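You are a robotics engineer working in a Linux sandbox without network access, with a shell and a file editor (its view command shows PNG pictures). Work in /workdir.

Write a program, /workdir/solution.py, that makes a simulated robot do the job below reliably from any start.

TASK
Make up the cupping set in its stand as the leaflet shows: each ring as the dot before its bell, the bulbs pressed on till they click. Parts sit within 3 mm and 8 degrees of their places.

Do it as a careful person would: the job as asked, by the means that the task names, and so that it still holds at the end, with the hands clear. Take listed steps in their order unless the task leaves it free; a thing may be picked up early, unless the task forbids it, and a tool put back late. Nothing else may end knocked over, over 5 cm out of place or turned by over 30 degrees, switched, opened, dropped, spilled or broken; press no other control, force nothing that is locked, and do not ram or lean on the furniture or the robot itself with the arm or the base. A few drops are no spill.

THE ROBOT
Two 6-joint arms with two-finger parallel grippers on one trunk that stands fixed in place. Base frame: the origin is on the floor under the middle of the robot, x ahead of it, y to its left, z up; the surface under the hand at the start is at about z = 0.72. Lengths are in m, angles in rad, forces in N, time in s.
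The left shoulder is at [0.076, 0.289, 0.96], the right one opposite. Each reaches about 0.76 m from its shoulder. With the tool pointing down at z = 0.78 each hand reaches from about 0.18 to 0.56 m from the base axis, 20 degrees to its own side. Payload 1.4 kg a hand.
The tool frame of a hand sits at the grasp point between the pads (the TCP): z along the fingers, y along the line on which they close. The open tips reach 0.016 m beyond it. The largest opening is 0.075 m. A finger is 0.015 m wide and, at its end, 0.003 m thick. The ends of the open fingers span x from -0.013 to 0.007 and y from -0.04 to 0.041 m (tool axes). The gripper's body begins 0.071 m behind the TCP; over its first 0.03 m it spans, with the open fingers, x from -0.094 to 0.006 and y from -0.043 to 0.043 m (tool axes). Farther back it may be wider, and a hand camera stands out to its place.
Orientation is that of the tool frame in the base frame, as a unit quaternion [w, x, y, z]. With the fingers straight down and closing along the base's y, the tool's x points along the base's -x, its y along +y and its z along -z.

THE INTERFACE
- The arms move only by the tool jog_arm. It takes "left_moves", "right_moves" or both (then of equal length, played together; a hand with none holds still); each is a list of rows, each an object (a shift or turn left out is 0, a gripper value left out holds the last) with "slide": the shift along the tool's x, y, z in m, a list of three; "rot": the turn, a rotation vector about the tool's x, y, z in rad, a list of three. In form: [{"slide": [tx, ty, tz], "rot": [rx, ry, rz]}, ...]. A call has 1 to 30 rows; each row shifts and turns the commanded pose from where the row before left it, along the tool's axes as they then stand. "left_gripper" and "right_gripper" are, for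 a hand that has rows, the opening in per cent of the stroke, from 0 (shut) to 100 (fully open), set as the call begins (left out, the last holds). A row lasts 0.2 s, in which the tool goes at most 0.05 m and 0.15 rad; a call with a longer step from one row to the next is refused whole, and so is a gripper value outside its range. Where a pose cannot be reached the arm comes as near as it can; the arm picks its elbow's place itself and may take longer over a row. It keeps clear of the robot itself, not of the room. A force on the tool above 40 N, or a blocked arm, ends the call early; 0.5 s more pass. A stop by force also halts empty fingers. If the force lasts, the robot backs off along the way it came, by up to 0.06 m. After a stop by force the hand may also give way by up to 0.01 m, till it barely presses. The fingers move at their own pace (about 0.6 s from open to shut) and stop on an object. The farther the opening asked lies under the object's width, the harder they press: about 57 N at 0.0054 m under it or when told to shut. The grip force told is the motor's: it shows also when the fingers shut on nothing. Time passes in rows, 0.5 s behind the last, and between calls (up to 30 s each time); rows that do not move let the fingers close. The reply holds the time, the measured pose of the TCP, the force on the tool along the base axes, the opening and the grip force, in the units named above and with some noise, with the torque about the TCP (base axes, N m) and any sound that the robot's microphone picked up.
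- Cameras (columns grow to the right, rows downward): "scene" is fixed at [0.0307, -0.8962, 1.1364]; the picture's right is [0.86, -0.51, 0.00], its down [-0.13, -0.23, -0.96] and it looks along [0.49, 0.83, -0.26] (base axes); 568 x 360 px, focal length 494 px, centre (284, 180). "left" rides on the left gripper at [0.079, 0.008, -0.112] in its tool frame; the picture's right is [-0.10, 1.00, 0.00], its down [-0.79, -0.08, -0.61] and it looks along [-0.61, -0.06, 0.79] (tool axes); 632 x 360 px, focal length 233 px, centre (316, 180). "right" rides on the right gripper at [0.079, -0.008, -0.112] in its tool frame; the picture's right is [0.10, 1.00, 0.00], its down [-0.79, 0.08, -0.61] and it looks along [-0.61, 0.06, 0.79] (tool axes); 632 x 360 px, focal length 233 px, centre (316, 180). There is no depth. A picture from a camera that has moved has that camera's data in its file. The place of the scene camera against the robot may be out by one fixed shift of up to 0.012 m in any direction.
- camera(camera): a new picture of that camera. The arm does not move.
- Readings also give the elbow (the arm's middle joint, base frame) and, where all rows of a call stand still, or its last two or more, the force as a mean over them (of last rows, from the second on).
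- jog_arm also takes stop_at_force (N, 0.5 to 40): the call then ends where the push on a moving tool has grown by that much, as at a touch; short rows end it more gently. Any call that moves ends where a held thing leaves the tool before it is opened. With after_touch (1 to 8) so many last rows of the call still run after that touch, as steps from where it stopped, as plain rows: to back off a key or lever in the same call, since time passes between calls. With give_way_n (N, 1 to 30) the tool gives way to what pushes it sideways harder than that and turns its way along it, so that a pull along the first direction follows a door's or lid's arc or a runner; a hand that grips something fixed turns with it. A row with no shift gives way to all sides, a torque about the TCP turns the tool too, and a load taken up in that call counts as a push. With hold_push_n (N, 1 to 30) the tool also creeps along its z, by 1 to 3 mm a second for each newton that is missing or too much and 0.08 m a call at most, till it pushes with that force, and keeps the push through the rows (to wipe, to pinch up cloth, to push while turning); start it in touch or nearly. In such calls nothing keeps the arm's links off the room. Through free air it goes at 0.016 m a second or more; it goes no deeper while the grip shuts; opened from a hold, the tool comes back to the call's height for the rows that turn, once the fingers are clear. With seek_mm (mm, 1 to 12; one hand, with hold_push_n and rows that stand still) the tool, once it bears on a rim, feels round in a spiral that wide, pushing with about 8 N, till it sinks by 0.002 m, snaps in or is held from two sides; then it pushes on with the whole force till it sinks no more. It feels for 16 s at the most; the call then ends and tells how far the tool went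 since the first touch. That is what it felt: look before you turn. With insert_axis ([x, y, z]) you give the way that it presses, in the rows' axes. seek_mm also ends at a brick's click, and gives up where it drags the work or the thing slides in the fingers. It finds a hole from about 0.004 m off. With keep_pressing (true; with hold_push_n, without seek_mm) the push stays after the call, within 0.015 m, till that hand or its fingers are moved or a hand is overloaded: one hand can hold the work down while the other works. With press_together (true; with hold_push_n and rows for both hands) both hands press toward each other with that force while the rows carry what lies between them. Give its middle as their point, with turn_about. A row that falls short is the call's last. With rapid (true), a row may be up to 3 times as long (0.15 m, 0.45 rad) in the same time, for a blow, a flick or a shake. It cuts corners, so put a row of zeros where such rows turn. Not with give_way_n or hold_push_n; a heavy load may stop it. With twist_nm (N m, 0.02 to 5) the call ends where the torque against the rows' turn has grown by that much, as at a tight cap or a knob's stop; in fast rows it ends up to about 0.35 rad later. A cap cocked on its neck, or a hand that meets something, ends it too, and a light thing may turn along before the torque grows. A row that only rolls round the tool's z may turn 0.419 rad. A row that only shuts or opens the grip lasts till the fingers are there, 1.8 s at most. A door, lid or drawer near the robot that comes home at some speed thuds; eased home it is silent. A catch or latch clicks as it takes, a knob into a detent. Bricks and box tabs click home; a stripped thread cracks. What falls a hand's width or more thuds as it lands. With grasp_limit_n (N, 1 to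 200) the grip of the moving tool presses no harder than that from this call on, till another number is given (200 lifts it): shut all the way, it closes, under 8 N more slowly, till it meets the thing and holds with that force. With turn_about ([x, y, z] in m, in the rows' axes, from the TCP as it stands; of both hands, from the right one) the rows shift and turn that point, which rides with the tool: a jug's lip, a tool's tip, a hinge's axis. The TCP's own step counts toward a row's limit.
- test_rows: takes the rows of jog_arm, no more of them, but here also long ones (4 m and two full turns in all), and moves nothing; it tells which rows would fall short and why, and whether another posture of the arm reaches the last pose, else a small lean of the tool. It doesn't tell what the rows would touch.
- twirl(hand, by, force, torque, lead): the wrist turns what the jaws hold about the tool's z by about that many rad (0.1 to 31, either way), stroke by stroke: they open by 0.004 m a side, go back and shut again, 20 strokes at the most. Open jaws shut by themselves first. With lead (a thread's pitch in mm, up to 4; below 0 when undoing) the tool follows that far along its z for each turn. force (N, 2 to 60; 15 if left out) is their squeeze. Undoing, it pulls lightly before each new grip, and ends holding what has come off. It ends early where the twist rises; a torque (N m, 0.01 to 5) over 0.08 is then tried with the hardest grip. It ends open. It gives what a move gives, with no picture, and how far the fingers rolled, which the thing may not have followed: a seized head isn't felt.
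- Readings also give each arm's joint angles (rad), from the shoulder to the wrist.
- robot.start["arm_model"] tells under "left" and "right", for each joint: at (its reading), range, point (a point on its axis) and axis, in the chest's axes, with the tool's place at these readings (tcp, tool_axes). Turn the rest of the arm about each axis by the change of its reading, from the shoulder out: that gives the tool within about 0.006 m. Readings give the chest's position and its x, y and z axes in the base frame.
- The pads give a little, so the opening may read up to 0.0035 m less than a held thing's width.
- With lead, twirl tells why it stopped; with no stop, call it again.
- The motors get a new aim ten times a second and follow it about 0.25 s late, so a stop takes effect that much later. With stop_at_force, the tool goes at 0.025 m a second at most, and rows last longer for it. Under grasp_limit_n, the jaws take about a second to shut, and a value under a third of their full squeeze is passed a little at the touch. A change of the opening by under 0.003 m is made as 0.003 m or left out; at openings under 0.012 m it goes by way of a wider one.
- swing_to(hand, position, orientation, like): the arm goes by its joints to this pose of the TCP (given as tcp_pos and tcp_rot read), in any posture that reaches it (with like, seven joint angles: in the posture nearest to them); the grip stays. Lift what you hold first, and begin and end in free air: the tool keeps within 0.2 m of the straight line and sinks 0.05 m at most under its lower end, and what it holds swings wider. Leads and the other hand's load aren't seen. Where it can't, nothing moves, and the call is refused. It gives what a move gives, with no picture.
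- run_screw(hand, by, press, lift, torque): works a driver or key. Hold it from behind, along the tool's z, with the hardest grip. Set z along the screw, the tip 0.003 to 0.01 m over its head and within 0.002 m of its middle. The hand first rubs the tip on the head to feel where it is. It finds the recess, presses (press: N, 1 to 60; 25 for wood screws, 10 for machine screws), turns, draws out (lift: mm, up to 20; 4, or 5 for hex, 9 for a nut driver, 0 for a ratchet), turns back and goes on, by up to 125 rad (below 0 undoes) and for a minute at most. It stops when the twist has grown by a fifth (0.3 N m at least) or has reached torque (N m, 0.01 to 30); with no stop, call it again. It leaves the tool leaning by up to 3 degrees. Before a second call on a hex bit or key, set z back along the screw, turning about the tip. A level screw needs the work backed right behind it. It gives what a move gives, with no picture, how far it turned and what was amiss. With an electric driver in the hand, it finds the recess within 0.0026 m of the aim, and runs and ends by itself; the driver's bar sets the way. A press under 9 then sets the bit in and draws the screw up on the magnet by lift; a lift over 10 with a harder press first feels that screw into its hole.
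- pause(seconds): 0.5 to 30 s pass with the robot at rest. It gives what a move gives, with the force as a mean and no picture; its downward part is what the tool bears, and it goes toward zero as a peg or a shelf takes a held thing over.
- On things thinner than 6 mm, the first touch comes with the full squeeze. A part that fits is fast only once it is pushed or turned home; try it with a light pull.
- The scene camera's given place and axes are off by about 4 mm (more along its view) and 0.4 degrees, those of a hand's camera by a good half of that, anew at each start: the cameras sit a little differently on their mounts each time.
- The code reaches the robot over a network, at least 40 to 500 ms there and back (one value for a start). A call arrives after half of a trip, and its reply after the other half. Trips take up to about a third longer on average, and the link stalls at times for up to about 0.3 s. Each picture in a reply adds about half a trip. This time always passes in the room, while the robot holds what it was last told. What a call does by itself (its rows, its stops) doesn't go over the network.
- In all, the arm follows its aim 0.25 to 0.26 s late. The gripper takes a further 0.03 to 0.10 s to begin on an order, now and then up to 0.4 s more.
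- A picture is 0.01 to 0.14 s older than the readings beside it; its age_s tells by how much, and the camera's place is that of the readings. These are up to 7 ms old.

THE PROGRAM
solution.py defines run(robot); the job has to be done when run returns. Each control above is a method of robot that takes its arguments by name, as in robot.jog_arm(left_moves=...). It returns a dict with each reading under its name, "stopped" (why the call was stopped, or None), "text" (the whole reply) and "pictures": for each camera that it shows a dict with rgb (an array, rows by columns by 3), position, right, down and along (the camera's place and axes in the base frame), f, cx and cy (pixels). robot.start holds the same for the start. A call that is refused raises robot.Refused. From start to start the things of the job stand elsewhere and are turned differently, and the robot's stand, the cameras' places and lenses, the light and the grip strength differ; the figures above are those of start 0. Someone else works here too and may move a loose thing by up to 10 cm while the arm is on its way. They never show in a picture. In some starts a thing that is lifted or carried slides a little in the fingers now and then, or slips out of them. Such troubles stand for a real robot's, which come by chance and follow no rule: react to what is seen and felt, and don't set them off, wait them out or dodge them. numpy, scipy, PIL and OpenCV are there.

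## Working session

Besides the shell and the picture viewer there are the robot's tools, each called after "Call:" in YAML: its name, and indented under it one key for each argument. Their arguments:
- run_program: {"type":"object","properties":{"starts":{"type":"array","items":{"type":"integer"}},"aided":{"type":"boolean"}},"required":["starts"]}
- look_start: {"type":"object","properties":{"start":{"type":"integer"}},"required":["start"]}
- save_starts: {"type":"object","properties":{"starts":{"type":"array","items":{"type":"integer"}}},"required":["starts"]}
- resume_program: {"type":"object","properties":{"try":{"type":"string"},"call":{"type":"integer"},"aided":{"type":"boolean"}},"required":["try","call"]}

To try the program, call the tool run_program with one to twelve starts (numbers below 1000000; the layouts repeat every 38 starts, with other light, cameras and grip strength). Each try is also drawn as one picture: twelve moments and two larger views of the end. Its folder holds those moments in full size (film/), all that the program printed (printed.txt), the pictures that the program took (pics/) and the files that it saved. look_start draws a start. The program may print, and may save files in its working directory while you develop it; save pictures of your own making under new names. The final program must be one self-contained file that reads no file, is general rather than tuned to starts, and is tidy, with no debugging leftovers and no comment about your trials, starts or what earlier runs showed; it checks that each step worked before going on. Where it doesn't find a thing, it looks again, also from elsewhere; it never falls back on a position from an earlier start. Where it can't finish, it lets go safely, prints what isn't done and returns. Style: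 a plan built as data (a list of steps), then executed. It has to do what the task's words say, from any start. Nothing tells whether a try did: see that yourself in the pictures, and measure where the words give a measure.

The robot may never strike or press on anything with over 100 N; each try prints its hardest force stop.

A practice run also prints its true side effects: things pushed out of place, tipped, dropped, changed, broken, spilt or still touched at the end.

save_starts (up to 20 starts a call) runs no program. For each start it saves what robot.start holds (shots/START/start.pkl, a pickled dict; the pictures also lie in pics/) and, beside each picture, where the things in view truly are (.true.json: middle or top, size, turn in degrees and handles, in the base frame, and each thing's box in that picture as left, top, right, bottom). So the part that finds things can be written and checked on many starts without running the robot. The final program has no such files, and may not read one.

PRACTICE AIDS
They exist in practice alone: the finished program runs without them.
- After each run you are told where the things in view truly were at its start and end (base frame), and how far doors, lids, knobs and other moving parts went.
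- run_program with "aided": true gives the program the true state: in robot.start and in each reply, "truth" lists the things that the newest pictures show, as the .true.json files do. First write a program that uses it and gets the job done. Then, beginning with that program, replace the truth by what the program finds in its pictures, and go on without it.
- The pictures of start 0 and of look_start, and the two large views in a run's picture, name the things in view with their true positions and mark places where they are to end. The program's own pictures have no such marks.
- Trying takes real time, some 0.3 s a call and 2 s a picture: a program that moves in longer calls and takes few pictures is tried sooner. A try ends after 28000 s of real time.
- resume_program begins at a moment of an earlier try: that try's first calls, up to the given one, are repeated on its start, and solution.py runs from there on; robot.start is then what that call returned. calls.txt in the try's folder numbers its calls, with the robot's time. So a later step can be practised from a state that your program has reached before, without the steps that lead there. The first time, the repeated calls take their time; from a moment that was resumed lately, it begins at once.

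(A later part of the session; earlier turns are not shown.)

```bash
cd /workdir && ls && wc -l src/*.py
```

```text
__pycache__
ba.py
build.py
c1.py
c2.py
c3.py
c4.py
c5.py
c6.py
c7.py
dbg.py
dev.py
e19.py
e20.py
e22.py
e24.py
e27.py
e30.py
e31.py
e32.py
e33.py
e40.py
e41.py
ed.py
exp.py
final.py
final_029.py
final_031.py
fing.py
g1.py
g2.py
g3.py
g4.py
g5.py
g6.py
g7.py
h1.py
h10.py
h11.py
h12.py
h13.py
h13b.py
h2.py
h3.py
h4.py
h5.py
h6.py
h7.py
h8.py
h9.py
k1.py
k2.py
kin.py
kin0.py
l1.py
l2.py
l3.py
lay.py
lint.py
lw.py
main.py
mont.py
p0.py
p1.py
p2.py
pics
plot.py
pm.py
r1.py
r2.py
r3.py
replay.py
rp.py
runs
s1.py
s2.py
s3.py
s4.py
shots
sim.py
solution.py
solution_wrapper.py
src
src_013
src_020
src_021
src_023
src_025
src_026
src_028
src_030
src_031
start0
sv.py
t1.py
t10.py
t11.py
t12.py
t13.py
t14.py
t15.py
t16.py
t17.py
t17b.py
t18.py
t2.py
t3.py
t4.py
t5.py
t6.py
t7.py
t8.py
t9.py
tmp
tr.py
trk0.py
up.py
v.py
w1.py
z1.py
z2.py
z3.py
z4.py
z5.py
z6.py
z7.py
   155 src/a_geom.py
   224 src/b_pic.py
    93 src/c_parts.py
   350 src/c_sight.py
   128 src/d_hand.py
   282 src/e_arm.py
   279 src/f_plan.py
   465 src/g_job.py
   142 src/h_steps.py
  2118 total
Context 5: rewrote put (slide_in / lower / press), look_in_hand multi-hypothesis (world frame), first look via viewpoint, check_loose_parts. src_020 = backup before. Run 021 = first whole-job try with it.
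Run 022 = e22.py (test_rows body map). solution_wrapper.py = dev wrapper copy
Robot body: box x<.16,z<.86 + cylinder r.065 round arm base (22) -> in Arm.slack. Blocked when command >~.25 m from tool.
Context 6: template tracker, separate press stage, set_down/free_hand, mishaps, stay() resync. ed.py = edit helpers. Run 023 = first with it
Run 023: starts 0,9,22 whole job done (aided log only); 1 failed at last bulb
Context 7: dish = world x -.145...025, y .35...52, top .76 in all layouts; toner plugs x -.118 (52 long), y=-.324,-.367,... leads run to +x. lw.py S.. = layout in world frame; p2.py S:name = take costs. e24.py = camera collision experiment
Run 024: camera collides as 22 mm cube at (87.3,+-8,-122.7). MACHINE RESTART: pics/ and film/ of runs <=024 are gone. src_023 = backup
Run 030: 8/8 aided. src_030 backup. Context 10: check 89 'can't be reached', then unaided >=100
Added two-view confirmation in grasp. solution.py = final.py (final_031.py). Run 031 = unaided 100..111
Run 031 (unaided 100..111, final_031.py): 12/12 by true end positions, 0 force stops, no side effects. Setbacks: 101 mushroom moved + bulb doesn't sit; 103 bulb doesn't sit + doesn't go in; 104 large bell moved; 107 two slip-outs, missed mushroom; 109 medium bell moved
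031 end pictures checked: rings match dots in all 12 (z1.py RUN starts..). Criterion met; covering other layouts next (112..137)
103 in 031: bulb let go beside nipple (grazing view) -> fell, recovered. Fixing: settled_pose no turn about pad axis; ring as landmark; stand retry from identity
src_031 = version of run 031 (final_031.py; 12/12). solution.py = WRAPPER now. Run 032 aided = 103,101,44,80,92,73,112..117
Run 032 aided: 12/12; 92 had 2x 'bulb doesn't sit'
```

```bash
cd /workdir && cat src/h_steps.py
```

```text
# ---------------------------------------------------------------- the plan

RING_HEIGHT, BULB_HEIGHT = .040, .0505  # over the bell's foot
MOST_MOVES, MOST_SETBACKS = 70, 12
TROUBLE = Setback, ValueError  # a fit that breaks down raises the latter


@dataclass(eq=False)
class Step:
    """Put a part of this shape in this place, or press it home there. A stage's steps may be taken in any order."""
    stage: int
    action: str
    name: str
    shape: Shape
    place: Place

    def part(self, world):
        return next((part for part in world.parts if part.place is self.place), None)

    def done(self, world):
        part = self.part(world)
        return part is not None and (part.clicked or self.action == "put")


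def ring_order(views):
    """For each seat, the ring that has the colour of its dot."""
    scores = np.zeros((4, 4))
    for view, (i, y), (k, ring) in itertools.product(views, enumerate(SEAT_Y), enumerate(RINGS)):
        pixels = view.project(carry(view.stand, (DOT_X, y, STAND_Z) + .002 * circle(6)))
        scores[i, k] += np.mean(view.sample(evidence(view, ring.look), pixels) * view.open_at(pixels))
    return [RINGS[k] for k in linear_sum_assignment(-scores)[1]]


def make_plan(rings):
    def in_hole(x, y, depth):
        return Place(pose(p=(x, y, STAND_Z - depth)), depth, hole=True)

    def on_bell(bell, y, height):
        return Place(pose(p=(SEAT_X, y, STAND_Z - SEAT_DEPTH + height)), bell.height - height)

    plan = [Step(1, "put", "the oil bottle in its hole", BOTTLE, in_hole(*BOTTLE_HOLE[:2], .016)),
            Step(2, "put", "the mushroom in its hole", MUSHROOM, in_hole(*MUSHROOM_HOLE[:2], .015))]
    for bell, ring, y in zip(BELLS, rings, SEAT_Y):
        top = on_bell(bell, y, BULB_HEIGHT)
        plan += [Step(3, "put", f"the {bell.name} in its seat", bell, in_hole(SEAT_X, y, SEAT_DEPTH)),
                 Step(4, "put", f"the {ring.name} on the {bell.name}", ring, on_bell(bell, y, RING_HEIGHT)),
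                 Step(5, "put", f"a bulb on the {bell.name}", BULB, top),
                 Step(6, "press", f"the bulb on the {bell.name} till it clicks", BULB, top)]
    return sorted(plan, key=lambda step: step.stage)


def early_move(world, arms, steps):
    """A move to make first, if a part behind the stand will be hard to get at once others stand in their holes."""
    pairs = [(part, step.place) for step in steps if step.place.hole
             for part in world.but().parts if part.shape is step.shape and not part.place]
    for part, place in pairs:
        if part.shape is not steps[0].shape and part.middle()[0] > STAND[0]:
            ahead = [BOTTLE] if part.shape is MUSHROOM else [BOTTLE, MUSHROOM] + BELLS
            others = [(p, at) for p, at in pairs if p is not part and p.shape in ahead]
            later = world.but(*[p for p, _ in others])
            later.parts += [Part(p.shape, world.where(at), at) for p, at in others]
            then = transfers(later, arms, part, [place])[0].cost
            if then > AWKWARD:
                first, cost = detour(world, later, arms, part, place)
                if cost < then - .5:
                    return first
    return None


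def putting_move(world, arms, steps):
    """The move that does the easiest of these steps, or makes it easier."""
    parts = [p for p in world.but().parts if not p.place and any(p.shape is step.shape for step in steps)]
    options, costs = {}, np.full((len(parts), len(steps)), 1000.0)
    for i, part in enumerate(parts):
        fitting = [k for k, step in enumerate(steps) if step.shape is part.shape]
        for k, transfer in zip(fitting, transfers(world, arms, part, [steps[k].place for k in fitting])):
            options[i, k], costs[i, k] = transfer, min(transfer.cost, 20)
    pairs = [pair for pair in zip(*linear_sum_assignment(costs)) if pair in options]
    if not pairs:
        raise Setback(f"the {steps[0].shape.name} can't be found")
    pair = min(pairs, key=lambda pair: costs[pair])
    return options[pair] if costs[pair] < AWKWARD else easier_move(world, arms, options[pair])


def next_move(worker, left):
    """What to do next about the steps that are left, and how."""
    world, arms = worker.world, worker.arms
    steps = [step for step in left if step.stage == left[0].stage]
    if steps[0].action == "press":
        moves = [pressing_move(world, arms, step.part(world)) for step in steps]
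        action, transfer = worker.press, min(moves, key=lambda t: t.cost + 2 * (t.arm is not worker.arm))
    else:
        early = early_move(world, arms, left) if steps[0].stage < 3 else None
        action, transfer = worker.move, early or putting_move(world, arms, steps)
    if not np.isfinite(transfer.cost):
        raise Setback(f"the {transfer.part.shape.name} can't be reached")
    return action, transfer


def execute(worker, plan):
    """Works through the plan. After a setback the hand is freed and everything is looked at anew."""
    world, setbacks, upset = worker.world, 0, False
    for _ in range(MOST_MOVES):
        transfer = None
        try:
            if upset:
                worker.free_hand()
                vacant = [Part(s.shape, world.where(s.place)) for s in plan if s.action == "put" and not s.done(world)]
                worker.check_stand(worker.take_stock(vacant))
                upset = False
            left = [step for step in plan if not step.done(world)]
            if not left:
                worker.check_stand(worker.survey([(SEAT_X, .03)]))
                return
            action, transfer = next_move(worker, left)
            action(transfer)
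        except TROUBLE as setback:
            note("SETBACK", str(setback))
            print("setback:", setback)
            if transfer:
                world.mishaps.append((transfer.arm, transfer.leave if worker.held else transfer.take))
            setbacks, upset = setbacks + 1, True
            if setbacks > MOST_SETBACKS:
                break
    if upset:
        worker.free_hand()


def run(robot):
    worker, plan = Worker(robot), []
    try:
        plan = make_plan(ring_order(worker.first_look()))
        execute(worker, plan)
    except TROUBLE as setback:
        print("can't go on:", setback)
    with contextlib.suppress(Setback):
        worker.park()
    for step in plan:
        if not step.done(worker.world):
            print("not done:", step.action, step.name)
    if not plan:
        print("not done: any part of the cupping set")
```

```bash
cd /workdir && cp -r src src_032 && cat src/g_job.py
```

```text
# ---------------------------------------------------------------- looking, taking and putting

# Ever wider searches: the points that the left hand looks at, the ground that is searched, and the spare spots.
SURVEYS = ((((-.04, .03), (-.21, .09), (-.16, .27), (.02, .24), (.11, .17), (.11, .04)), (-.33, .17, -.42, .345), 2),
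           (((-.28, .04), (-.28, .22), (-.12, .13), (-.04, .32), (.08, .30), (.06, .09)), (-.38, .18, -.42, .42), 3),
           (((-.3, .38), (-.22, .5), (-.12, .42), (-.02, .55), (.08, .42), (.1, .52)), (-.38, .2, -.62, .62), 6))
ABOVE_ALL = .87
# Shifts towards the camera's side and across its view, by which a place is felt for.
TRIES = np.array([(0, 0), (0, 0), (0, 1), (0, -1), (-1, 0), (1, 0), (0, 0), (-2, 0), (2, 0), (0, 0), (1, 1), (1, -1)])
PRESSING_SQUEEZE = 45
SEATED, TOO_DEEP = .0035, .005  # how far over and under its place a part may seem to bear
SNUG = .0115  # the last of the way onto a bell, on which a ring or bulb fits closely


def note(*words):
    pass


def nearest_spin(P, hold, tool):
    """The pose of the fingers on a part at P, in this hold, that is turned least from `tool`."""
    tools = P @ pose(turn(2, np.arange(0, 360, .25) * DEG)) @ hold
    return tools[np.argmax(np.einsum("nij,ij->n", tools[:, :3, :3], tool[:3, :3]))]


class Worker:
    def __init__(self, robot):
        self.world = World([Part(shape) for shape in [BOTTLE, MUSHROOM] + BELLS + RINGS + [BULB] * len(BELLS)])
        self.arms = [Arm(robot, side) for side in SIDES]
        self.arm = self.arms[1]  # the one at work; the other is parked
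        self.held = self.hold = self.in_hand = None
        self.origin = None  # the place from which the held part was taken
        self.glimpses = []  # the last looks at it: the opening, the way down in the tool frame, and marks on it
        self.wary = True  # whether any part that isn't in its place is a reason to look at all of them again

    # -- getting about

    def go(self, q, **options):
        arm = self.arm
        if np.isnan(q).any():
            raise Setback("a pose is out of reach")
        points, radii = hand_balls(max(arm.width, options.get("opening", 0)))
        if self.held:
            own, own_radii = self.held.shape.balls()
            points, radii = np.vstack([points, carry(self.in_hand, own)]), np.r_[radii, own_radii]
        path = joint_path([arm.q, q]) if arm.base is None else route(self.world.but(self.held), arm, q, (points, radii))
        arm.travel(path, rest=1, **options)

    def park(self):
        self.go(backward(tool_pose((.22, .11 * SIDES[self.arm.side], .01), 0, .15)))

    def use(self, arm):
        if arm is not self.arm:
            self.park()
            self.arm = arm

    def lift(self, height):
        self.arm.lead = np.zeros(6)
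        q = raised(self.arm, self.arm.q, self.arm.tool()[2, 3] + height)
        self.arm.jog([forward(q)], step=.012, rest=1)

    # -- looking

    def look(self, touching=False):
        arm, world = self.arm, self.world
        view = arm.picture(world.stand)
        if arm.base is None and not arm.find_stand(view):
            return None
        if self.held:
            self.held.pose = arm.tool() @ self.in_hand
        hidden = view.hidden.copy()
        for part in world.but().parts:
            for skin in part.shape.skins:
                view.paint(hidden, carry(part.pose, skin), 4)
        seen = arm.locate(view, hidden, touching)
        for part in world.parts:
            if part.place:
                part.pose = view.stand @ inv(world.stand) @ part.pose
        jump, world.stand = norm(difference(view.stand, world.stand) * np.repeat([1, .1], 3)), view.stand
        white = board_colour(view)
        if white is not None:
            arm.white = white if arm.white is None else .8 * arm.white + .2 * white
        sort_colours(view, arm.white if arm.white is not None else USUAL_BOARD)
        if self.held and self.held.shape is BULB:
            self.go_by_ring(view)
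        note("look", view, seen, touching)
        if jump > .02:
            raise Setback("the stand has been moved")
        return view

    def go_by_ring(self, view):
        """Close over a bell, its ring tells better than the stand where the held bulb is."""
        self.held.pose = self.arm.tool() @ self.in_hand
        information = np.diag(np.array([.001, .001, .002, .005, .005, .005]) ** -2)
        for part in self.world.parts:
            if part.place and part.shape.bore and norm(part.middle() - self.held.pose[:3, 3]) < .036:
                sights = [masked(view, part, self.world.parts)]
                P, _, fitting, _ = fit_part(part.shape, part.pose, sights, information, (.005, .004, .003, .002, .0015))
                note("  ring", (part.pose - P)[:3, 3] * 1000, fitting)
                if fitting > 12:
                    self.arm.correct((part.pose - P)[:3, 3])
                    view.camera = self.arm.camera()

    def look_at(self, point, views=(), lowest=0.0, opening=0.0):
        """A picture of a point, unlike the given ones; none if the arm at work can't get a view of it."""
        q = viewpoint(self.world, self.arm, point, [view.camera[:3, 3] for view in views], lowest)
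        if q is None:
            return []
        self.go(q, opening=opening)
        return [self.look()]

    def get_bearings(self):
        """Finds the stand with the arm at work, from one of several places."""
        s = SIDES[self.arm.side]
        for x, y, heading, tilt in ((.32, -.2, -.2, .4), (.3, -.22, -.5, .45), (.36, -.15, -.1, .5), (.3, -.1, -.3, .3)):
            self.go(backward(tool_pose((x, y * s, .01), heading * s, tilt)), opening=0)
            view = self.look()
            if view:
                return view
        raise Setback("the stand can't be seen")

    def survey(self, points):
        """Pictures of these points and of their mirror images, each by the hand on its side."""
        views = []
        for arm in sorted(self.arms, key=lambda a: a is not self.arm):
            self.use(arm)
            fingers, first = [], arm.base is None
            if first:
                views.append(self.get_bearings())
            for k, (x, y) in enumerate(points):
                point = np.array([x, y * SIDES[arm.side], BOARD_Z])
                new = self.look_at(point, views[-1:], ABOVE_ALL, FULL_OPENING if first and k < 3 else 0)
                views += new
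                fingers += [(view, arm.width) for view in new if arm.width > .07]
            if first and fingers:
                arm.hand_eye = fit_fingers(fingers, MOUNTS[arm.side])
        return views

    def take_stock(self, guesses=()):
        """Finds all loose parts anew, also where the guesses have them. Returns the pictures."""
        placed = [part for part in self.world.parts if part.place]
        loose_parts = [part for part in self.world.parts if not part.place]
        views, guesses = [], list(guesses)
        for points, box, spare in SURVEYS:
            views += self.survey(points)
            guesses += [Part(part.shape, part.pose) for part in loose_parts if part.pose is not None]
            for part in loose_parts:
                part.pose = None
            find_parts(loose_parts, placed, views, guesses, box, spare)
            note("stock", loose_parts)
            if all(part.pose is not None for part in loose_parts):
                break
        return views

    def first_look(self):
        """Parks one arm to make room for the other, and takes stock."""
        for _ in range(2):
            with contextlib.suppress(Setback):
                self.use(self.arms[0])
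                return self.take_stock()
        raise Setback("the stand and its parts can't be made out")

    def check_loose_parts(self, view):
        """Makes sure that the loose parts which the view should show plainly are still there."""
        shifts = level_grid((-.004, .005, -.004, .005), .002).reshape(-1, 3)
        for part in self.world.but().parts:
            if self.wary and not part.place and norm(part.middle() - view.camera[:3, 3]) < .33:
                values, shares = contrasts(part.shape, view, part.pose, shifts, masked(view, part, self.world.parts)[1])
                if shares.min() > .6 and (values / shares).max() < CLEAR:
                    self.wary = False
                    raise Setback(f"the {part.shape.name} has been moved")

    def refit(self, part, views, search=False):
        """Follows a loose part in new pictures, of which the last counts most. With `search`, it may have rolled."""
        sights = [masked(view, part, self.world.parts) for view in views]
        if not search and clarity(part.shape, part.pose, sights[-1:])[1] < .2:
            return
        for view in views[:-1]:
            view.blur = .002
        P, score = fit_resting(part.shape, part.pose, sights, .004 if search else .0015)
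        for start in likeliest_poses(part.shape, part.middle(), views) if search else ():
            other, other_score = fit_resting(part.shape, start, sights)
            if other_score > score + .12:
                P, score = other, other_score
        clear, share = clarity(part.shape, P, sights[-1:])
        note("refit", part, P, score * 100, 100, (clear, share))
        if share > .3 and min(score, 2 * clear) < CLEAR:
            raise Setback(f"the {part.shape.name} isn't where it was")
        part.pose = P

    def look_in_hand(self):
        """Sees how the part sits between the fingers, in which it may have slid or turned."""
        arm, part = self.arm, self.held
        view = self.look()
        self.check_grip()
        tool, sight = arm.tool(), masked(view, part, self.world.parts)
        P = tool @ self.in_hand
        self.glimpses = [glimpse for glimpse in self.glimpses[-3:] if abs(glimpse[0] - arm.width) < .003]
        if self.glimpses:
            ways = np.array([-UP, tool[:3, :3] @ self.glimpses[-1][1], tool[:3, 2]])
            marks, pivot = np.vstack([glimpse[2] for glimpse in self.glimpses]), carry(P, self.hold.grip[None])[0]
            P = slipped_pose(P, marks, *sight, pivot, tool[:3, 1], ways)
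        part.pose = settled_pose(part.shape, P, sight, tool, self.hold.grip, arm.width)
        self.glimpses.append((arm.width, -tool[2, :3], marks_on(part.shape, part.pose, *sight)))
        self.in_hand = inv(tool) @ part.pose
        note("held", part, part.pose, 0, 0, clarity(part.shape, part.pose, [sight]))

    def check_grip(self):
        part = self.held
        if self.hold.width - self.arm.width > part.shape.give + .004:
            self.held = None
            raise Setback(f"the {part.shape.name} has left the fingers")

    def astray(self, part, views):
        """Where a part seems to be, if the views show that it doesn't sit in its place; else None."""
        P, depth = part.pose, part.place.depth
        sights = [masked(view, part, self.world.parts) for view in views]
        starts = [P, shifted(P, UP * depth / 2), shifted(P, UP * depth)]
        starts += [moved(starts[1], P[:3, 3], np.r_[0, 0, 0, 12 * DEG * axis]) for axis in circle(4)]
        fits = []
        for k, start in enumerate(starts):
            found, _, fitting, in_sight = fit_part(part.shape, start, sights, loose(.003, .08), (.004, .003, .002, .0015))
            fits.append((match(part.shape, found, sights, fitting, in_sight) - .06 * (k > 0), found))
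        score, found = max(fits, key=lambda fit: fit[0])
        clear, share = clarity(part.shape, found, sights)
        note("placed", part, found, score * 100, fits[0][0] * 100, (clear, share))
        missing = max(score, clear) < CLEAR / 2
        askew = norm(Part(part.shape, found).middle() - part.middle()) > .004 or found[2, 2] < np.cos(10 * DEG)
        fast = any(other.clicked and norm((other.pose - P)[:2, 3]) < .01 for other in self.world.parts)
        return found if share > .4 and (missing or askew and not fast) else None

    def check_placed(self, part, views):
        """Makes sure that a part sits in its place. In doubt it is looked at from other sides."""
        if not views or self.astray(part, views) is None:
            return
        for _ in range(2):
            views = views + self.look_at(part.middle(), views, opening=FULL_OPENING)
        found = self.astray(part, views)
        if found is not None:
            part.pose, part.place, part.clicked = found, None, False
            raise Setback(f"the {part.shape.name} doesn't sit in its place")

    def check_stand(self, views):
        for part in self.world.parts:
            if part.place:
                self.check_placed(part, best_views(views, part.middle(), 4))

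    # -- taking

    def grasp(self, transfer, squeeze):
        """Shuts the fingers on the part. Returns False instead if it lies otherwise than was planned for."""
        arm, part, hold, tool = transfer.arm, transfer.part, transfer.hold, transfer.take
        planned, opening = Part(part.shape, part.pose), opening_for(self.world.but(part), tool, hold.width)

        def room(tool):
            return self.world.but(part).room_at(arm, arm.joints_for(tool), hand_balls(opening))

        def as_planned():
            return norm(part.middle() - planned.middle()) < .006 and angle_between(part.pose[:3, 2], planned.pose[:3, 2]) < .25

        enough = min(room(tool), .009) - .003
        self.use(arm)
        views = self.look_at(part.middle(), opening=FULL_OPENING)
        if views and part.place:
            self.check_placed(part, views)
        elif views:
            self.check_loose_parts(views[0])
            self.refit(part, views, search=True)
            if not as_planned():  # one view may deceive
                views += self.look_at(part.middle(), views, opening=FULL_OPENING)
                part.pose = planned.pose
                self.refit(part, views, search=True)
        tool = nearest_spin(part.pose, hold.tool, tool)
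        if not (as_planned() and room(tool) > enough):
            return False
        self.go(raised(arm, arm.joints_for(tool), tool[2, 3] + .06), opening=min(opening + .01, FULL_OPENING))
        for heights in ((LIFT,), (.02, .004)):
            for height in heights:
                arm.edge_to(shifted(tool, UP * height), step=.012, opening=opening)
            views.append(self.look())
            if not part.place:
                self.refit(part, views)
            following = nearest_spin(part.pose, hold.tool, tool)
            tool = following if room(following) > enough else pose(tool[:3, :3], following[:3, 3])
        arm.settle(tool, .0012, .0015)
        note("at", arm.miss(tool) * 1000)
        if norm(arm.miss(tool)) > .004:
            raise Setback(f"the fingers don't get round the {part.shape.name}")
        arm.jog([], opening=0, rest=5, grasp_limit_n=squeeze)
        note("shut", arm.width, hold.width, arm.reply[arm.side + "_grip_force"], inv(arm.tool()) @ part.pose)
        if not -.002 < hold.width - arm.width < part.shape.give:
            raise Setback(f"the fingers missed the {part.shape.name}")
        return True

    def take(self, transfer):
        part = transfer.part
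        if not self.grasp(transfer, part.shape.squeeze):
            return False
        self.held, self.hold, self.in_hand = part, transfer.hold, inv(self.arm.tool()) @ part.pose
        self.origin, self.glimpses = Place(part.pose), []
        self.look_in_hand()
        self.lift(LIFT)
        self.look_in_hand()
        return True

    def release(self, part, width):
        self.arm.jog([], opening=opening_for(self.world.but(part), self.arm.tool(), width), rest=3)
        self.held = None
        self.lift(LIFT)

    # -- putting

    def height_over(self, goal):
        return -self.arm.miss(goal(0), self.in_hand[:3, 3])[2]

    def push(self, tool, force, step=.002):
        """Leads the fingers towards a pose, and has the held part's foot push with this force."""
        arm = self.arm
        arm.jog([arm.led(arm.leaning(arm.aim_for(tool), force, self.in_hand[:3, 3]))], step=step, rest=1)
        self.look(touching=True)

    def hover(self, tool):
        """Brings the held part to where `tool(0)` has it, as exactly as may be."""
        self.arm.edge_to(tool(.006), step=.005)
        self.look_in_hand()
        self.arm.edge_to(tool(.002), step=.005)
        self.arm.settle(tool(0), .0008, .003, self.in_hand[:3, 3], 3)

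    def lower(self, goal, height):
        """Lowers the held part from over this height till it bears on something. Returns its drift before it touched."""
        self.hover(lambda rise: goal(height + .004 + rise))
        self.arm.edge_to(goal(height - .001), 0, step=.002, rest=1)
        drift = np.clip(self.arm.miss(goal(0), self.in_hand[:3, 3]), -.002, .002) * (-1, -1, 0)
        self.push(goal(self.height_over(goal)), -1.5 * UP)
        for _ in range(5):
            before = self.height_over(goal)
            self.push(goal(before), -3 * UP)
            if not -TOO_DEEP < self.height_over(goal) < before - .001:
                break
        return drift

    def slide_in(self, goal, depth):
        """Lands the tipped part just beyond its hole, draws it back till its low edge catches, and rights it."""
        def leaning(height, beyond):
            return tipped(goal(height), carry(goal(height), self.in_hand[None, :3, 3])[0], beyond)

        radius = self.held.shape.profile[0, 1]
        self.hover(lambda rise: leaning(depth + radius * TIP + .003 + rise, BEYOND))
        back = towards_camera(self.arm.tool()) * (2.4 if radius > .01 else 1.7)
        self.arm.edge_to(leaning(depth - .001, BEYOND), 0, step=.002)
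        self.push(leaning(depth - .001, BEYOND), -.8 * UP)
        note("  landed", self.arm.miss(goal(depth), self.in_hand[:3, 3]) * 1000)
        self.push(leaning(depth - .002, 0), back - 1.2 * UP)
        note("  drawn", self.arm.miss(goal(depth), self.in_hand[:3, 3]) * 1000)
        self.push(goal(self.height_over(goal) - .001), back / 2 - 2 * UP, .003)
        for _ in range(4):
            before = self.height_over(goal)
            self.push(goal(before), -5 * UP, .004)
            note("  pushed", self.arm.miss(goal(0), self.in_hand[:3, 3]) * 1000)
            if not .002 < self.height_over(goal) < min(before - .001, depth - .003):
                break

    def put(self, place, leave):
        """Brings the held part to a place, feels its way in, and lets go of it there."""
        arm, part = self.arm, self.held
        shift, drifts, arm.clicked = np.zeros(3), [np.zeros(3)], False

        def goal(height):
            return shifted(nearest_spin(self.world.where(place), inv(self.in_hand), leave), UP * height + shift)

        self.go(raised(arm, arm.joints_for(leave), leave[2, 3] + place.depth + .03), step=.035)
        self.look_in_hand()
        arm.edge_to(goal(place.depth + .016), step=.008)
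        if place.depth > SNUG and not place.hole:
            arm.settle(goal(place.depth + .004), .001, .003, self.in_hand[:3, 3], 4)
        stuck = min(place.depth, SNUG)
        for back, across in TRIES[:5] * .002 if place.hole else TRIES * .001:
            way = towards_camera(arm.tool())
            shift = back * way + across * np.cross(UP, way) - np.mean(drifts, 0) * .7
            if place.hole:
                self.slide_in(goal, place.depth)
            else:
                drifts.append(self.lower(goal, stuck))
                note("  drift", drifts[-1] * 1000)
            stuck = self.height_over(goal)
            note("  bears", arm.miss(goal(0), self.in_hand[:3, 3]) * 1000)
            arm.edge_to(goal(stuck), 0, step=.006)
            if stuck < -TOO_DEEP and place.depth and not arm.clicked:
                raise Setback(f"there is nothing under the {part.shape.name}")
            if stuck < SEATED + .001 * (part.shape is BULB) or arm.clicked or not place.depth:
                break
            stuck = place.depth if place.hole else min(stuck, place.depth)
            arm.edge_to(goal(stuck + .012), 0, step=.005)
        else:
            raise Setback(f"the {part.shape.name} doesn't go in")
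        part.place, part.pose = place if place.depth else None, self.world.where(place)
        part.clicked = arm.clicked and part.shape is BULB
        self.release(part, self.hold.width)
        view = self.look()
        self.lift(.025)
        if part.place:
            self.check_placed(part, [view])
        self.wary = True

    def move(self, transfer):
        note("=====", transfer)
        if self.take(transfer):
            self.put(transfer.place, transfer.leave)

    def press(self, transfer):
        """Takes hold of a part in its place and presses it down, ever harder, till it clicks."""
        note("=====", transfer)
        arm, part = transfer.arm, transfer.part
        arm.clicked = False
        if not self.grasp(transfer, PRESSING_SQUEEZE):
            return
        q, foot = arm.q, in_frame(arm.tool(), part.pose[:3, 3])
        try:
            for force in range(8, HARDEST_PUSH + 1, 3):
                command = arm.led(arm.leaning(q, -force * UP, foot))
                if arm.clicked or norm(command[:3, 3] - forward(q)[:3, 3]) > MOST_GIVE:
                    break
                arm.jog([command], step=.005, rest=1)
                note("  press", force, (arm.tool_at(arm.q) - arm.tool_at(q))[:3, 3] * 1000, np.array(arm.reply[arm.side + "_contact_force"]), arm.width)
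            arm.jog([arm.led(q)], step=.008, rest=1)
        finally:
            part.clicked = arm.clicked
        self.release(part, transfer.hold.width)
        view = self.look()
        self.lift(.025)
        self.check_placed(part, [view])
        if not part.clicked:
            raise Setback(f"the {part.shape.name} doesn't click")

    # -- after a setback

    def set_down(self):
        """Puts the held part on the ground: upright if may be, else as it is held or where it came from."""
        part, world = self.held, self.world.but(self.held)
        hold = Hold(inv(self.in_hand), self.hold.grip, self.hold.width)
        places = [(0, place) for place in free_places(world, part.shape, np.eye(3), part.middle(), 8)]
        places += [(3, place) for place in free_places(world, part.shape, part.pose[:3, :3], part.middle(), 4)]
        options = []
        for dislike, place in places + [(1, self.origin)]:
            (leave,), (cost,) = reach(world, self.arm, place, [hold])
            options.append((cost + dislike, place, leave))
        cost, place, leave = min(options, key=lambda option: option[0])
        if not np.isfinite(cost):
            raise Setback(f"there is no place for the {part.shape.name}")
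        self.put(place, leave)

    def free_hand(self):
        """Sets down what the hand still holds, and lifts the open hand clear."""
        for _ in range(3):
            with contextlib.suppress(Setback):
                if self.held:
                    self.arm.jog([], rest=5)
                    self.check_grip()
                    self.lift(.04)
                    self.look_in_hand()
                    self.set_down()
        if self.held:
            points = carry(self.arm.tool() @ self.in_hand, self.held.shape.skin)
            with contextlib.suppress(Setback):
                self.lift(-(points[:, 2] - ground(points, self.world.stand)).min())
        self.release(self.held, max(self.arm.width, .036))
```

```bash
cd /workdir && cat src/f_plan.py; cat z4.py; python z4.py 032
```

```text
# ---------------------------------------------------------------- room for the hand

# What lies beside the board and is to be left alone, as boxes and their tops: a dish, its towel and some leads.
BYSTANDERS = (((-.146, .026, .349, .521), .761), ((-.135, .015, .362, .51), .779), ((-.146, .3, -.6, -.316), .733))
SOCKET, SOCKET_Z = (.101, .123, .179, .201), BOARD_Z + .012


class World:
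    def __init__(self, parts):
        self.stand = np.eye(4)
        self.parts = parts
        self.mishaps = []  # arms, and poses of their fingers at which something went wrong

    def but(self, *parts):
        """A copy without these parts."""
        world = copy.copy(self)
        world.parts = [p for p in self.parts if p.pose is not None and p not in parts]
        return world

    def where(self, place):
        return self.stand @ place.pose if place.depth else place.pose

    def floor_distance(self, points):
        return np.minimum.reduce([points[..., 2] - TABLE_Z, box_distance(BOARD, BOARD_Z, points),
                                  box_distance(SOCKET, SOCKET_Z, points),
                                  box_distance(STAND, STAND_Z, in_frame(self.stand, points))])

    def thing_distance(self, points):
        gaps = np.minimum.reduce([(points - LEAFLET_FOOT) @ LEAFLET_FACE] + [box_distance(*b, points) for b in BYSTANDERS])
        for part in self.but().parts:
            near = np.all(abs(points - part.middle()) < .085, -1)
            gaps[near] = np.minimum(gaps[near], part.shape.distance(part.pose, points[near]))
        return gaps

    def room(self, tools, balls):
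        """The least gap between the balls of a hand at these poses and anything else.

        The heights of the table, board and stand are known so well that the fingertips may come nearer to them."""
        points, radii = carry(tools, balls[0]), balls[1]
        floor = self.floor_distance(points) - radii
        floor = np.where(radii < .005, floor * 4, floor)
        return np.minimum(floor, self.thing_distance(points) - radii).min(-1)

    def room_at(self, arm, q, balls):
        """The room that the balls of a hand and its wrist have at these joint angles."""
        return np.minimum(self.room(arm.tool_at(q), balls), self.room(arm.wrist_at(q), wrist_balls()))


# ---------------------------------------------------------------- choosing how to take a part

SPINS = pose(turn(2, np.arange(0, 360, 7.5) * DEG))
TILTS = np.arange(-105, 106, 5) * DEG
DEPTHS = (.004, .009, .0125)  # of the grip along the fingers, beyond the TCP
FINGER_GAP = .006
LEAST_ROOM = -.002  # the balls stand out from the hand by about that much
LIFT = .035
HARDEST_PUSH = 38
MOST_GIVE = .24  # how far the command may lie from the tool before the arm counts as blocked
TIP, BEYOND = 7 * DEG, .004  # how a part lands at a hole
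AWKWARD = 3.5  # from this cost on, a detour is looked for


@dataclass(eq=False)
class Hold:
    """A way to hold a part: the pose of the fingers and the point between them in its frame, and their opening."""
    tool: np.ndarray
    grip: np.ndarray
    width: float
    cost: float = 0.0


@dataclass(eq=False)
class Transfer:
    part: Part
    place: Place
    arm: Arm
    hold: Hold
    take: np.ndarray  # poses of the fingers
    leave: np.ndarray
    cost: float


def opening_for(world, tool, width):
    """How far to open the fingers round a part, so that they stay clear of it and of its neighbours."""
    gaps = np.linspace(.003, FINGER_GAP, 4)
    gap = max(gaps, key=lambda gap: min(gap, world.room(tool, hand_balls(width + 2 * gap))) + .1 * gap)
    return min(width + 2 * gap, FULL_OPENING)


@functools.cache
def holds_of(shape, to_fit):
    """The ways to hold a part; with `to_fit`, only those in which it can be fitted to its place."""
    holds = []
    for grip, tilt in itertools.product(shape.grips, TILTS):
        if to_fit and not grip.firm or abs(grip.skew) == 90 and tilt:
            continue
        point, width = UP * grip.height / 1000, 2 * grip.radius / 1000
        tools = pose(turn(0, grip.skew * DEG), point) @ tool_pose((0, 0, 0), 0, tilt) @ pose(p=-np.outer(DEPTHS, UP))
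        points, radii = hand_balls(width + .003)
        free = np.flatnonzero((shape.distance(np.eye(4), carry(tools, points)) - radii).min(1) > .0007)
        holds += [Hold(tools[k], point, width, grip.cost + 60 * DEPTHS[k]) for k in free]
    return holds


def towards_camera(tools):
    """The level direction in the plane of the fingers that points to the camera's side."""
    return np.cross(UP, unit(tools[..., :3, 1] * (1, 1, 0)))


def tipped(tools, foot, beyond):
    """The fingers' poses turned about a part's foot, so that its low edge is on the camera's side, and moved away."""
    back = towards_camera(tools)
    R = Rotation.from_rotvec(TIP * np.cross(UP, back)).as_matrix()
    return pose(R, foot - R @ foot - beyond * back) @ tools


def reach(world, arm, place, holds, wanted=None, pressing=False):
    """For each hold of a part in this place, the best pose of the fingers and what it costs (inf: none)."""
    P = world.where(place)
    tools = P @ SPINS @ np.array([h.tool for h in holds])[:, None]
    costs = np.full(tools.shape[:2], np.inf)
    which = np.nonzero((tools[..., 2, 2] < -.1) & (True if wanted is None else wanted[:, None]))
    q = arm.joints_for(tools[which])
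    slack = arm.slack(q)
    which, q, slack = tuple(w[slack > .02] for w in which), q[slack > .02], slack[slack > .02]
    if not len(q):
        return tools[:, 0], costs[:, 0]
    on_way = [shifted(tools[which], UP * rise) for rise in (0, .015, LIFT)]
    if place.hole:
        on_way.append(shifted(tipped(tools[which], P[:3, 3], BEYOND), UP * (place.depth + .002)))
    for poses in on_way[2:]:
        slack = np.minimum(slack, arm.slack(arm.joints_for(poses)) + .01)
    cost = np.zeros(len(q))
    if pressing:
        command = arm.leaning(q, -HARDEST_PUSH * UP)
        slack = np.minimum(slack, arm.slack(command) + .01)
        cost += 40 * np.maximum(0, norm(forward(command)[:, :3, 3] - forward(q)[:, :3, 3]) - MOST_GIVE + .03)
    for T in (T for other, T in world.mishaps if other is arm):
        cost += 2 * np.exp(-np.sum(((tools[which] - T) / (.5, .5, .5, .04)) ** 2, (1, 2)))
    widths, room = np.array([h.width for h in holds])[which[0]], world.room(arm.wrist_at(q), wrist_balls())
    for width, poses in itertools.product(set(widths), on_way):
        chosen = (widths == width) & (slack > .02) & (room > LEAST_ROOM)
        room[chosen] = np.minimum(room[chosen], world.room(poses[chosen], hand_balls(width + 2 * FINGER_GAP)))
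    lean = angle_between(tools[which][:, :3, 2], -UP)
    cost += np.maximum(0, 1 - room / .012) ** 2 * 3 + 800 * np.maximum(0, .002 - room)
    cost += np.maximum(0, 1 - slack / .15) ** 2 * 2 + 4 * np.maximum(0, -.6 - q[:, 2])
    if place.depth and not pressing:
        cost += 50 * np.maximum(0, STAND_Z + GRAZING - (tools[which] @ arm.hand_eye)[:, 2, 3])
    cost += lean ** 2 + .3 * q[:, 4] ** 2 + .1 * q[:, 5] ** 2
    costs[which] = np.where((slack > .02) & (room > LEAST_ROOM), cost, np.inf)
    best = np.arange(len(holds)), np.argmin(costs, 1)
    return tools[best], costs[best]


def transfers(world, arms, part, places):
    """The best way to bring the part to each of the places in one go."""
    holds, world = holds_of(part.shape, all(place.depth for place in places)), world.but(part)
    options = [[] for _ in places]
    for arm in arms:
        takes, take_costs = reach(world, arm, Place(part.pose), holds)
        for place, found in zip(places, options):
            leaves, costs = reach(world, arm, place, holds, np.isfinite(take_costs))
            costs = costs + take_costs + [h.cost for h in holds]
            k = np.argmin(costs)
            found.append(Transfer(part, place, arm, holds[k], takes[k], leaves[k], costs[k]))
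    return [min(found, key=lambda t: t.cost) for found in options]


def pressing_move(world, arms, part):
    """The best way to hold a part that sits in its place, to press it home."""
    holds, options = holds_of(part.shape, True), []
    for arm in arms:
        tools, costs = reach(world.but(part), arm, part.place, holds, pressing=True)
        options += [Transfer(part, part.place, arm, h, T, T, cost + h.cost) for h, T, cost in zip(holds, tools, costs)]
    return min(options, key=lambda t: t.cost)


def free_places(world, shape, R, near, count):
    """Some flat and roomy places on the ground for a part turned by R."""
    spots = level_grid((-.24, .07, -.22, .221), .02).reshape(-1, 3)
    spots[:, 2] = ground(spots, world.stand)
    flat = level_around(spots, .035 if R[2, 2] < .9 else shape.radius + .008, world.stand)
    lifted = spots + .02 * UP
    room = np.minimum(world.thing_distance(lifted), box_distance(STAND, 1, in_frame(world.stand, lifted)))
    costs = np.where(flat & (room > shape.radius + .02), norm(spots - near) - 4 * np.minimum(room, .07), np.inf)
    places = []
    while len(places) < count and np.isfinite(costs.min()):
        spot = spots[np.argmin(costs)]
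        places.append(Place(resting_pose(shape, spot, R, world.stand)))
        costs[norm(spots - spot) < .08] = np.inf
    return places


def stops_for(world, part):
    """Places on the ground to shift a part to: upright, and if it lies on its side, also lying and turned."""
    world = world.but(part)
    stops = free_places(world, part.shape, np.eye(3), part.middle(), 8)
    if part.pose[2, 2] < .5 and not part.shape.bore:
        for yaw in np.arange(0, 360, 60) * DEG:
            stops += free_places(world, part.shape, turn(2, yaw) @ part.pose[:3, :3], part.middle(), 3)
    return stops


def detour(world, later, arms, part, place):
    """The best way to a place by way of the ground: its first leg, and the cost of both.

    The second leg is made in the world as it is `later`."""
    best = None, np.inf
    for first in sorted(transfers(world, arms, part, stops_for(world, part)), key=lambda t: t.cost):
        if first.cost + .5 < best[1]:
            cost = first.cost + transfers(later.but(part), arms, Part(part.shape, first.place.pose), [place])[0].cost
            best = min(best, (first, cost), key=lambda b: b[1])
    return best


def easier_move(world, arms, direct):
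    """A move to make instead of an awkward one: the part by way of the ground, or a neighbour out of the way."""
    part, options = direct.part, [(direct, direct.cost - 1)]
    options.append(detour(world, world, arms, part, direct.place))
    for other in world.but(part).parts:
        if not other.place and norm(other.middle() - part.middle()) < .2:
            then = transfers(world.but(other), arms, part, [direct.place])[0].cost
            if then < direct.cost - 2:
                stops = [stop for stop in stops_for(world, other) if norm(stop.pose[:3, 3] - part.middle()) > .1]
                options += [(t, t.cost + then) for t in transfers(world, arms, other, stops)]
    return min(options, key=lambda o: o[1])[0]


def raised(arm, q, height):
    """Joint angles with the fingers near where q has them, but at least at this height."""
    T = arm.tool_at(q)
    outward = unit((T[:3, 3] - arm.base[:3, 3]) * (1, 1, 0))
    leans, pulls = (a.ravel() for a in np.meshgrid(np.arange(0, 50, 5) * DEG, np.arange(0, .08, .01)))
    turns = Rotation.from_rotvec(np.outer(leans, np.cross(outward, UP))).as_matrix()
    options = arm.joints_for(pose(turns @ T[:3, :3], T[:3, 3] + UP * max(0, height - T[2, 3]) - np.outer(pulls, outward)))
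    costs = np.where(arm.slack(options) > .03, leans + 10 * pulls, np.inf)
    return options[np.argmin(costs)] if np.isfinite(costs.min()) else q


def joint_path(waypoints):
    path = [waypoints[0]]
    for a, b in zip(waypoints, waypoints[1:]):
        path.extend(np.linspace(a, b, int(abs(b - a).max() / .06) + 2)[1:])


def route(world, arm, goal, balls):
    """Joint angles that lead from where the arm is to `goal`, no higher than the things between need."""
    best = None
    for height in (0, .80, .84, .87, .90, .93, .97):
        path = joint_path([arm.q, raised(arm, arm.q, height), raised(arm, goal, height), goal])
        tools = arm.tool_at(path)
        from_ends = np.minimum(norm(tools[:, :3, 3] - tools[0, :3, 3]), norm(tools[:, :3, 3] - tools[-1, :3, 3]))
        room = world.room_at(arm, path, balls)
        spare = (room - np.minimum(.02, min(room[0], room[-1]) - .002 + .25 * from_ends)).min()
        if best is None or spare > best[0]:
            best = spare, path
        if spare >= 0:
            break
    return best[1]


def viewpoint(world, arm, point, seen_from=(), lowest=0.0):
    """Joint angles from which the hand's camera sees the point well, and not as it did from `seen_from`."""
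    outward = point - arm.base[:3, 3]
    grid = np.meshgrid(np.arange(-75, 76, 15) * DEG, np.arange(-25, 56, 8) * DEG, (.17, .2, .23, .26, .3, .34))
    sideways, tilts, distances = (a.ravel() for a in grid)
    tools = tool_pose((0, 0, 0), np.arctan2(outward[1], outward[0]) + sideways, tilts)
    sight = tools[:, :3, :3] @ unit(np.array([-.33, 0, 1]))
    tools = shifted(tools, point - distances[:, None] * sight - tools[:, :3, :3] @ arm.hand_eye[:3, 3])
    q, balls = arm.joints_for(tools), hand_balls(FULL_OPENING)
    costs = 6 * distances + (angle_between(sight, -UP) - .35) ** 2 + .15 * sideways ** 2
    for place in seen_from:
        costs += 2 * np.maximum(0, 1 - angle_between(sight, point - place) / .6)
    usable = (arm.slack(q) > .05) & (carry(tools, balls[0])[..., 2].min(1) > lowest)
    usable[usable] = world.room_at(arm, q[usable], balls) > .02
    return q[usable][np.argmin(costs[usable])] if usable.any() else None


import re,glob,numpy as np
rows=[]
for f in sorted(glob.glob('runs/'+__import__('sys').argv[1]+'_*/out.txt')):
    L=open(f).read().splitlines(); cur=None
    for l in L:
        m=re.search(r'===== (.*) (left|right) grip (\S+) (\d+)/(\S+) (\d+)/(\S+) to \[(.*?)\] cost (\S+)',l)
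        if m:
            to=np.array(m.group(8).split(),float)
            cur=None
            if m.group(1)=='bulb' and abs(to[0]+22)<.1:
                cur=[f.split('/')[1],l.split()[0],int(m.group(4)),int(m.group(6)),float(m.group(9)),[]]; rows.append(cur)
        m=re.search(r'bears \[(.*?)\]',l)
        if m and cur: cur[-1].append(-float(m.group(1).split()[2]))
        if 'SETBACK' in l: cur=None
rows=[r for r in rows if r[-1]]
for r in sorted(rows,key=lambda r:r[3]):
    if r[3]>=40 or len(r[-1])>1: print(*r)
for lo,hi in((0,25),(25,40),(40,50),(50,60),(60,90)):
    n=[len(r[-1]) for r in rows if lo<=r[3]<hi]; e=[r[-1][-1] for r in rows if lo<=r[3]<hi]; print(lo,hi,len(n),np.mean(n).round(2),np.mean(e).round(1),np.std(e).round(1))
032_start113 551 30 30 0.8 [8.3, 8.3, 8.2, 8.0, -0.3]
032_start101 543 39 35 1.4 [9.2, 2.0]
032_start113 685 38 35 1.5 [13.0, 13.1, 12.9, 10.6, 12.8, 12.9, 3.1]
032_start101 475 30 40 1.0 [0.9]
032_start112 428 33 40 1.1 [1.8]
032_start114 507 34 40 1.4 [2.7]
032_start114 541 34 40 1.6 [2.5]
032_start44 487 38 40 2.2 [2.3]
032_start101 510 28 45 1.2 [1.7]
032_start113 635 29 45 1.3 [9.6, 1.0]
032_start115 531 30 45 1.2 [2.4]
032_start116 549 27 45 1.2 [1.9]
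032_start117 646 29 45 1.2 [2.3]
032_start117 681 27 45 1.3 [3.7]
032_start73 588 29 45 1.1 [2.5]
032_start80 706 29 45 1.2 [1.3]
032_start80 815 29 45 1.1 [1.8]
032_start92 615 29 45 1.4 [3.2]
032_start92 874 44 45 3.7 [-1.1]
032_start103 447 25 50 1.2 [1.0]
032_start103 581 26 50 1.2 [11.8, 11.8, 2.6]
032_start112 459 26 50 1.3 [2.0]
032_start114 472 25 50 1.4 [2.4]
032_start114 574 27 50 2.0 [2.3]
032_start44 558 31 50 1.4 [1.8]
032_start92 684 24 50 1.2 [2.1]
032_start116 583 31 55 1.7 [2.1]
032_start92 939 22 55 1.7 [2.7]
032_start103 481 23 60 1.8 [2.2]
032_start103 519 16 60 2.3 [2.1]
032_start115 567 21 60 2.4 [1.6]
032_start115 637 48 60 3.1 [1.2]
032_start116 615 31 60 2.5 [13.0, 3.2]
032_start117 713 18 60 2.3 [-0.5]
032_start80 747 16 60 1.6 [1.7]
032_start112 495 13 65 2.7 [2.9]
032_start73 478 5 70 2.4 [3.6]
032_start73 511 16 75 3.1 [10.5, 3.4]
032_start92 746 34 80 5.0 [-2.1]
0 25 9 1.0 1.6 0.5
25 40 5 3.2 1.6 1.1
40 50 16 1.06 1.9 1.1
50 60 9 1.22 2.1 0.5
60 90 11 1.18 1.8 1.7
```

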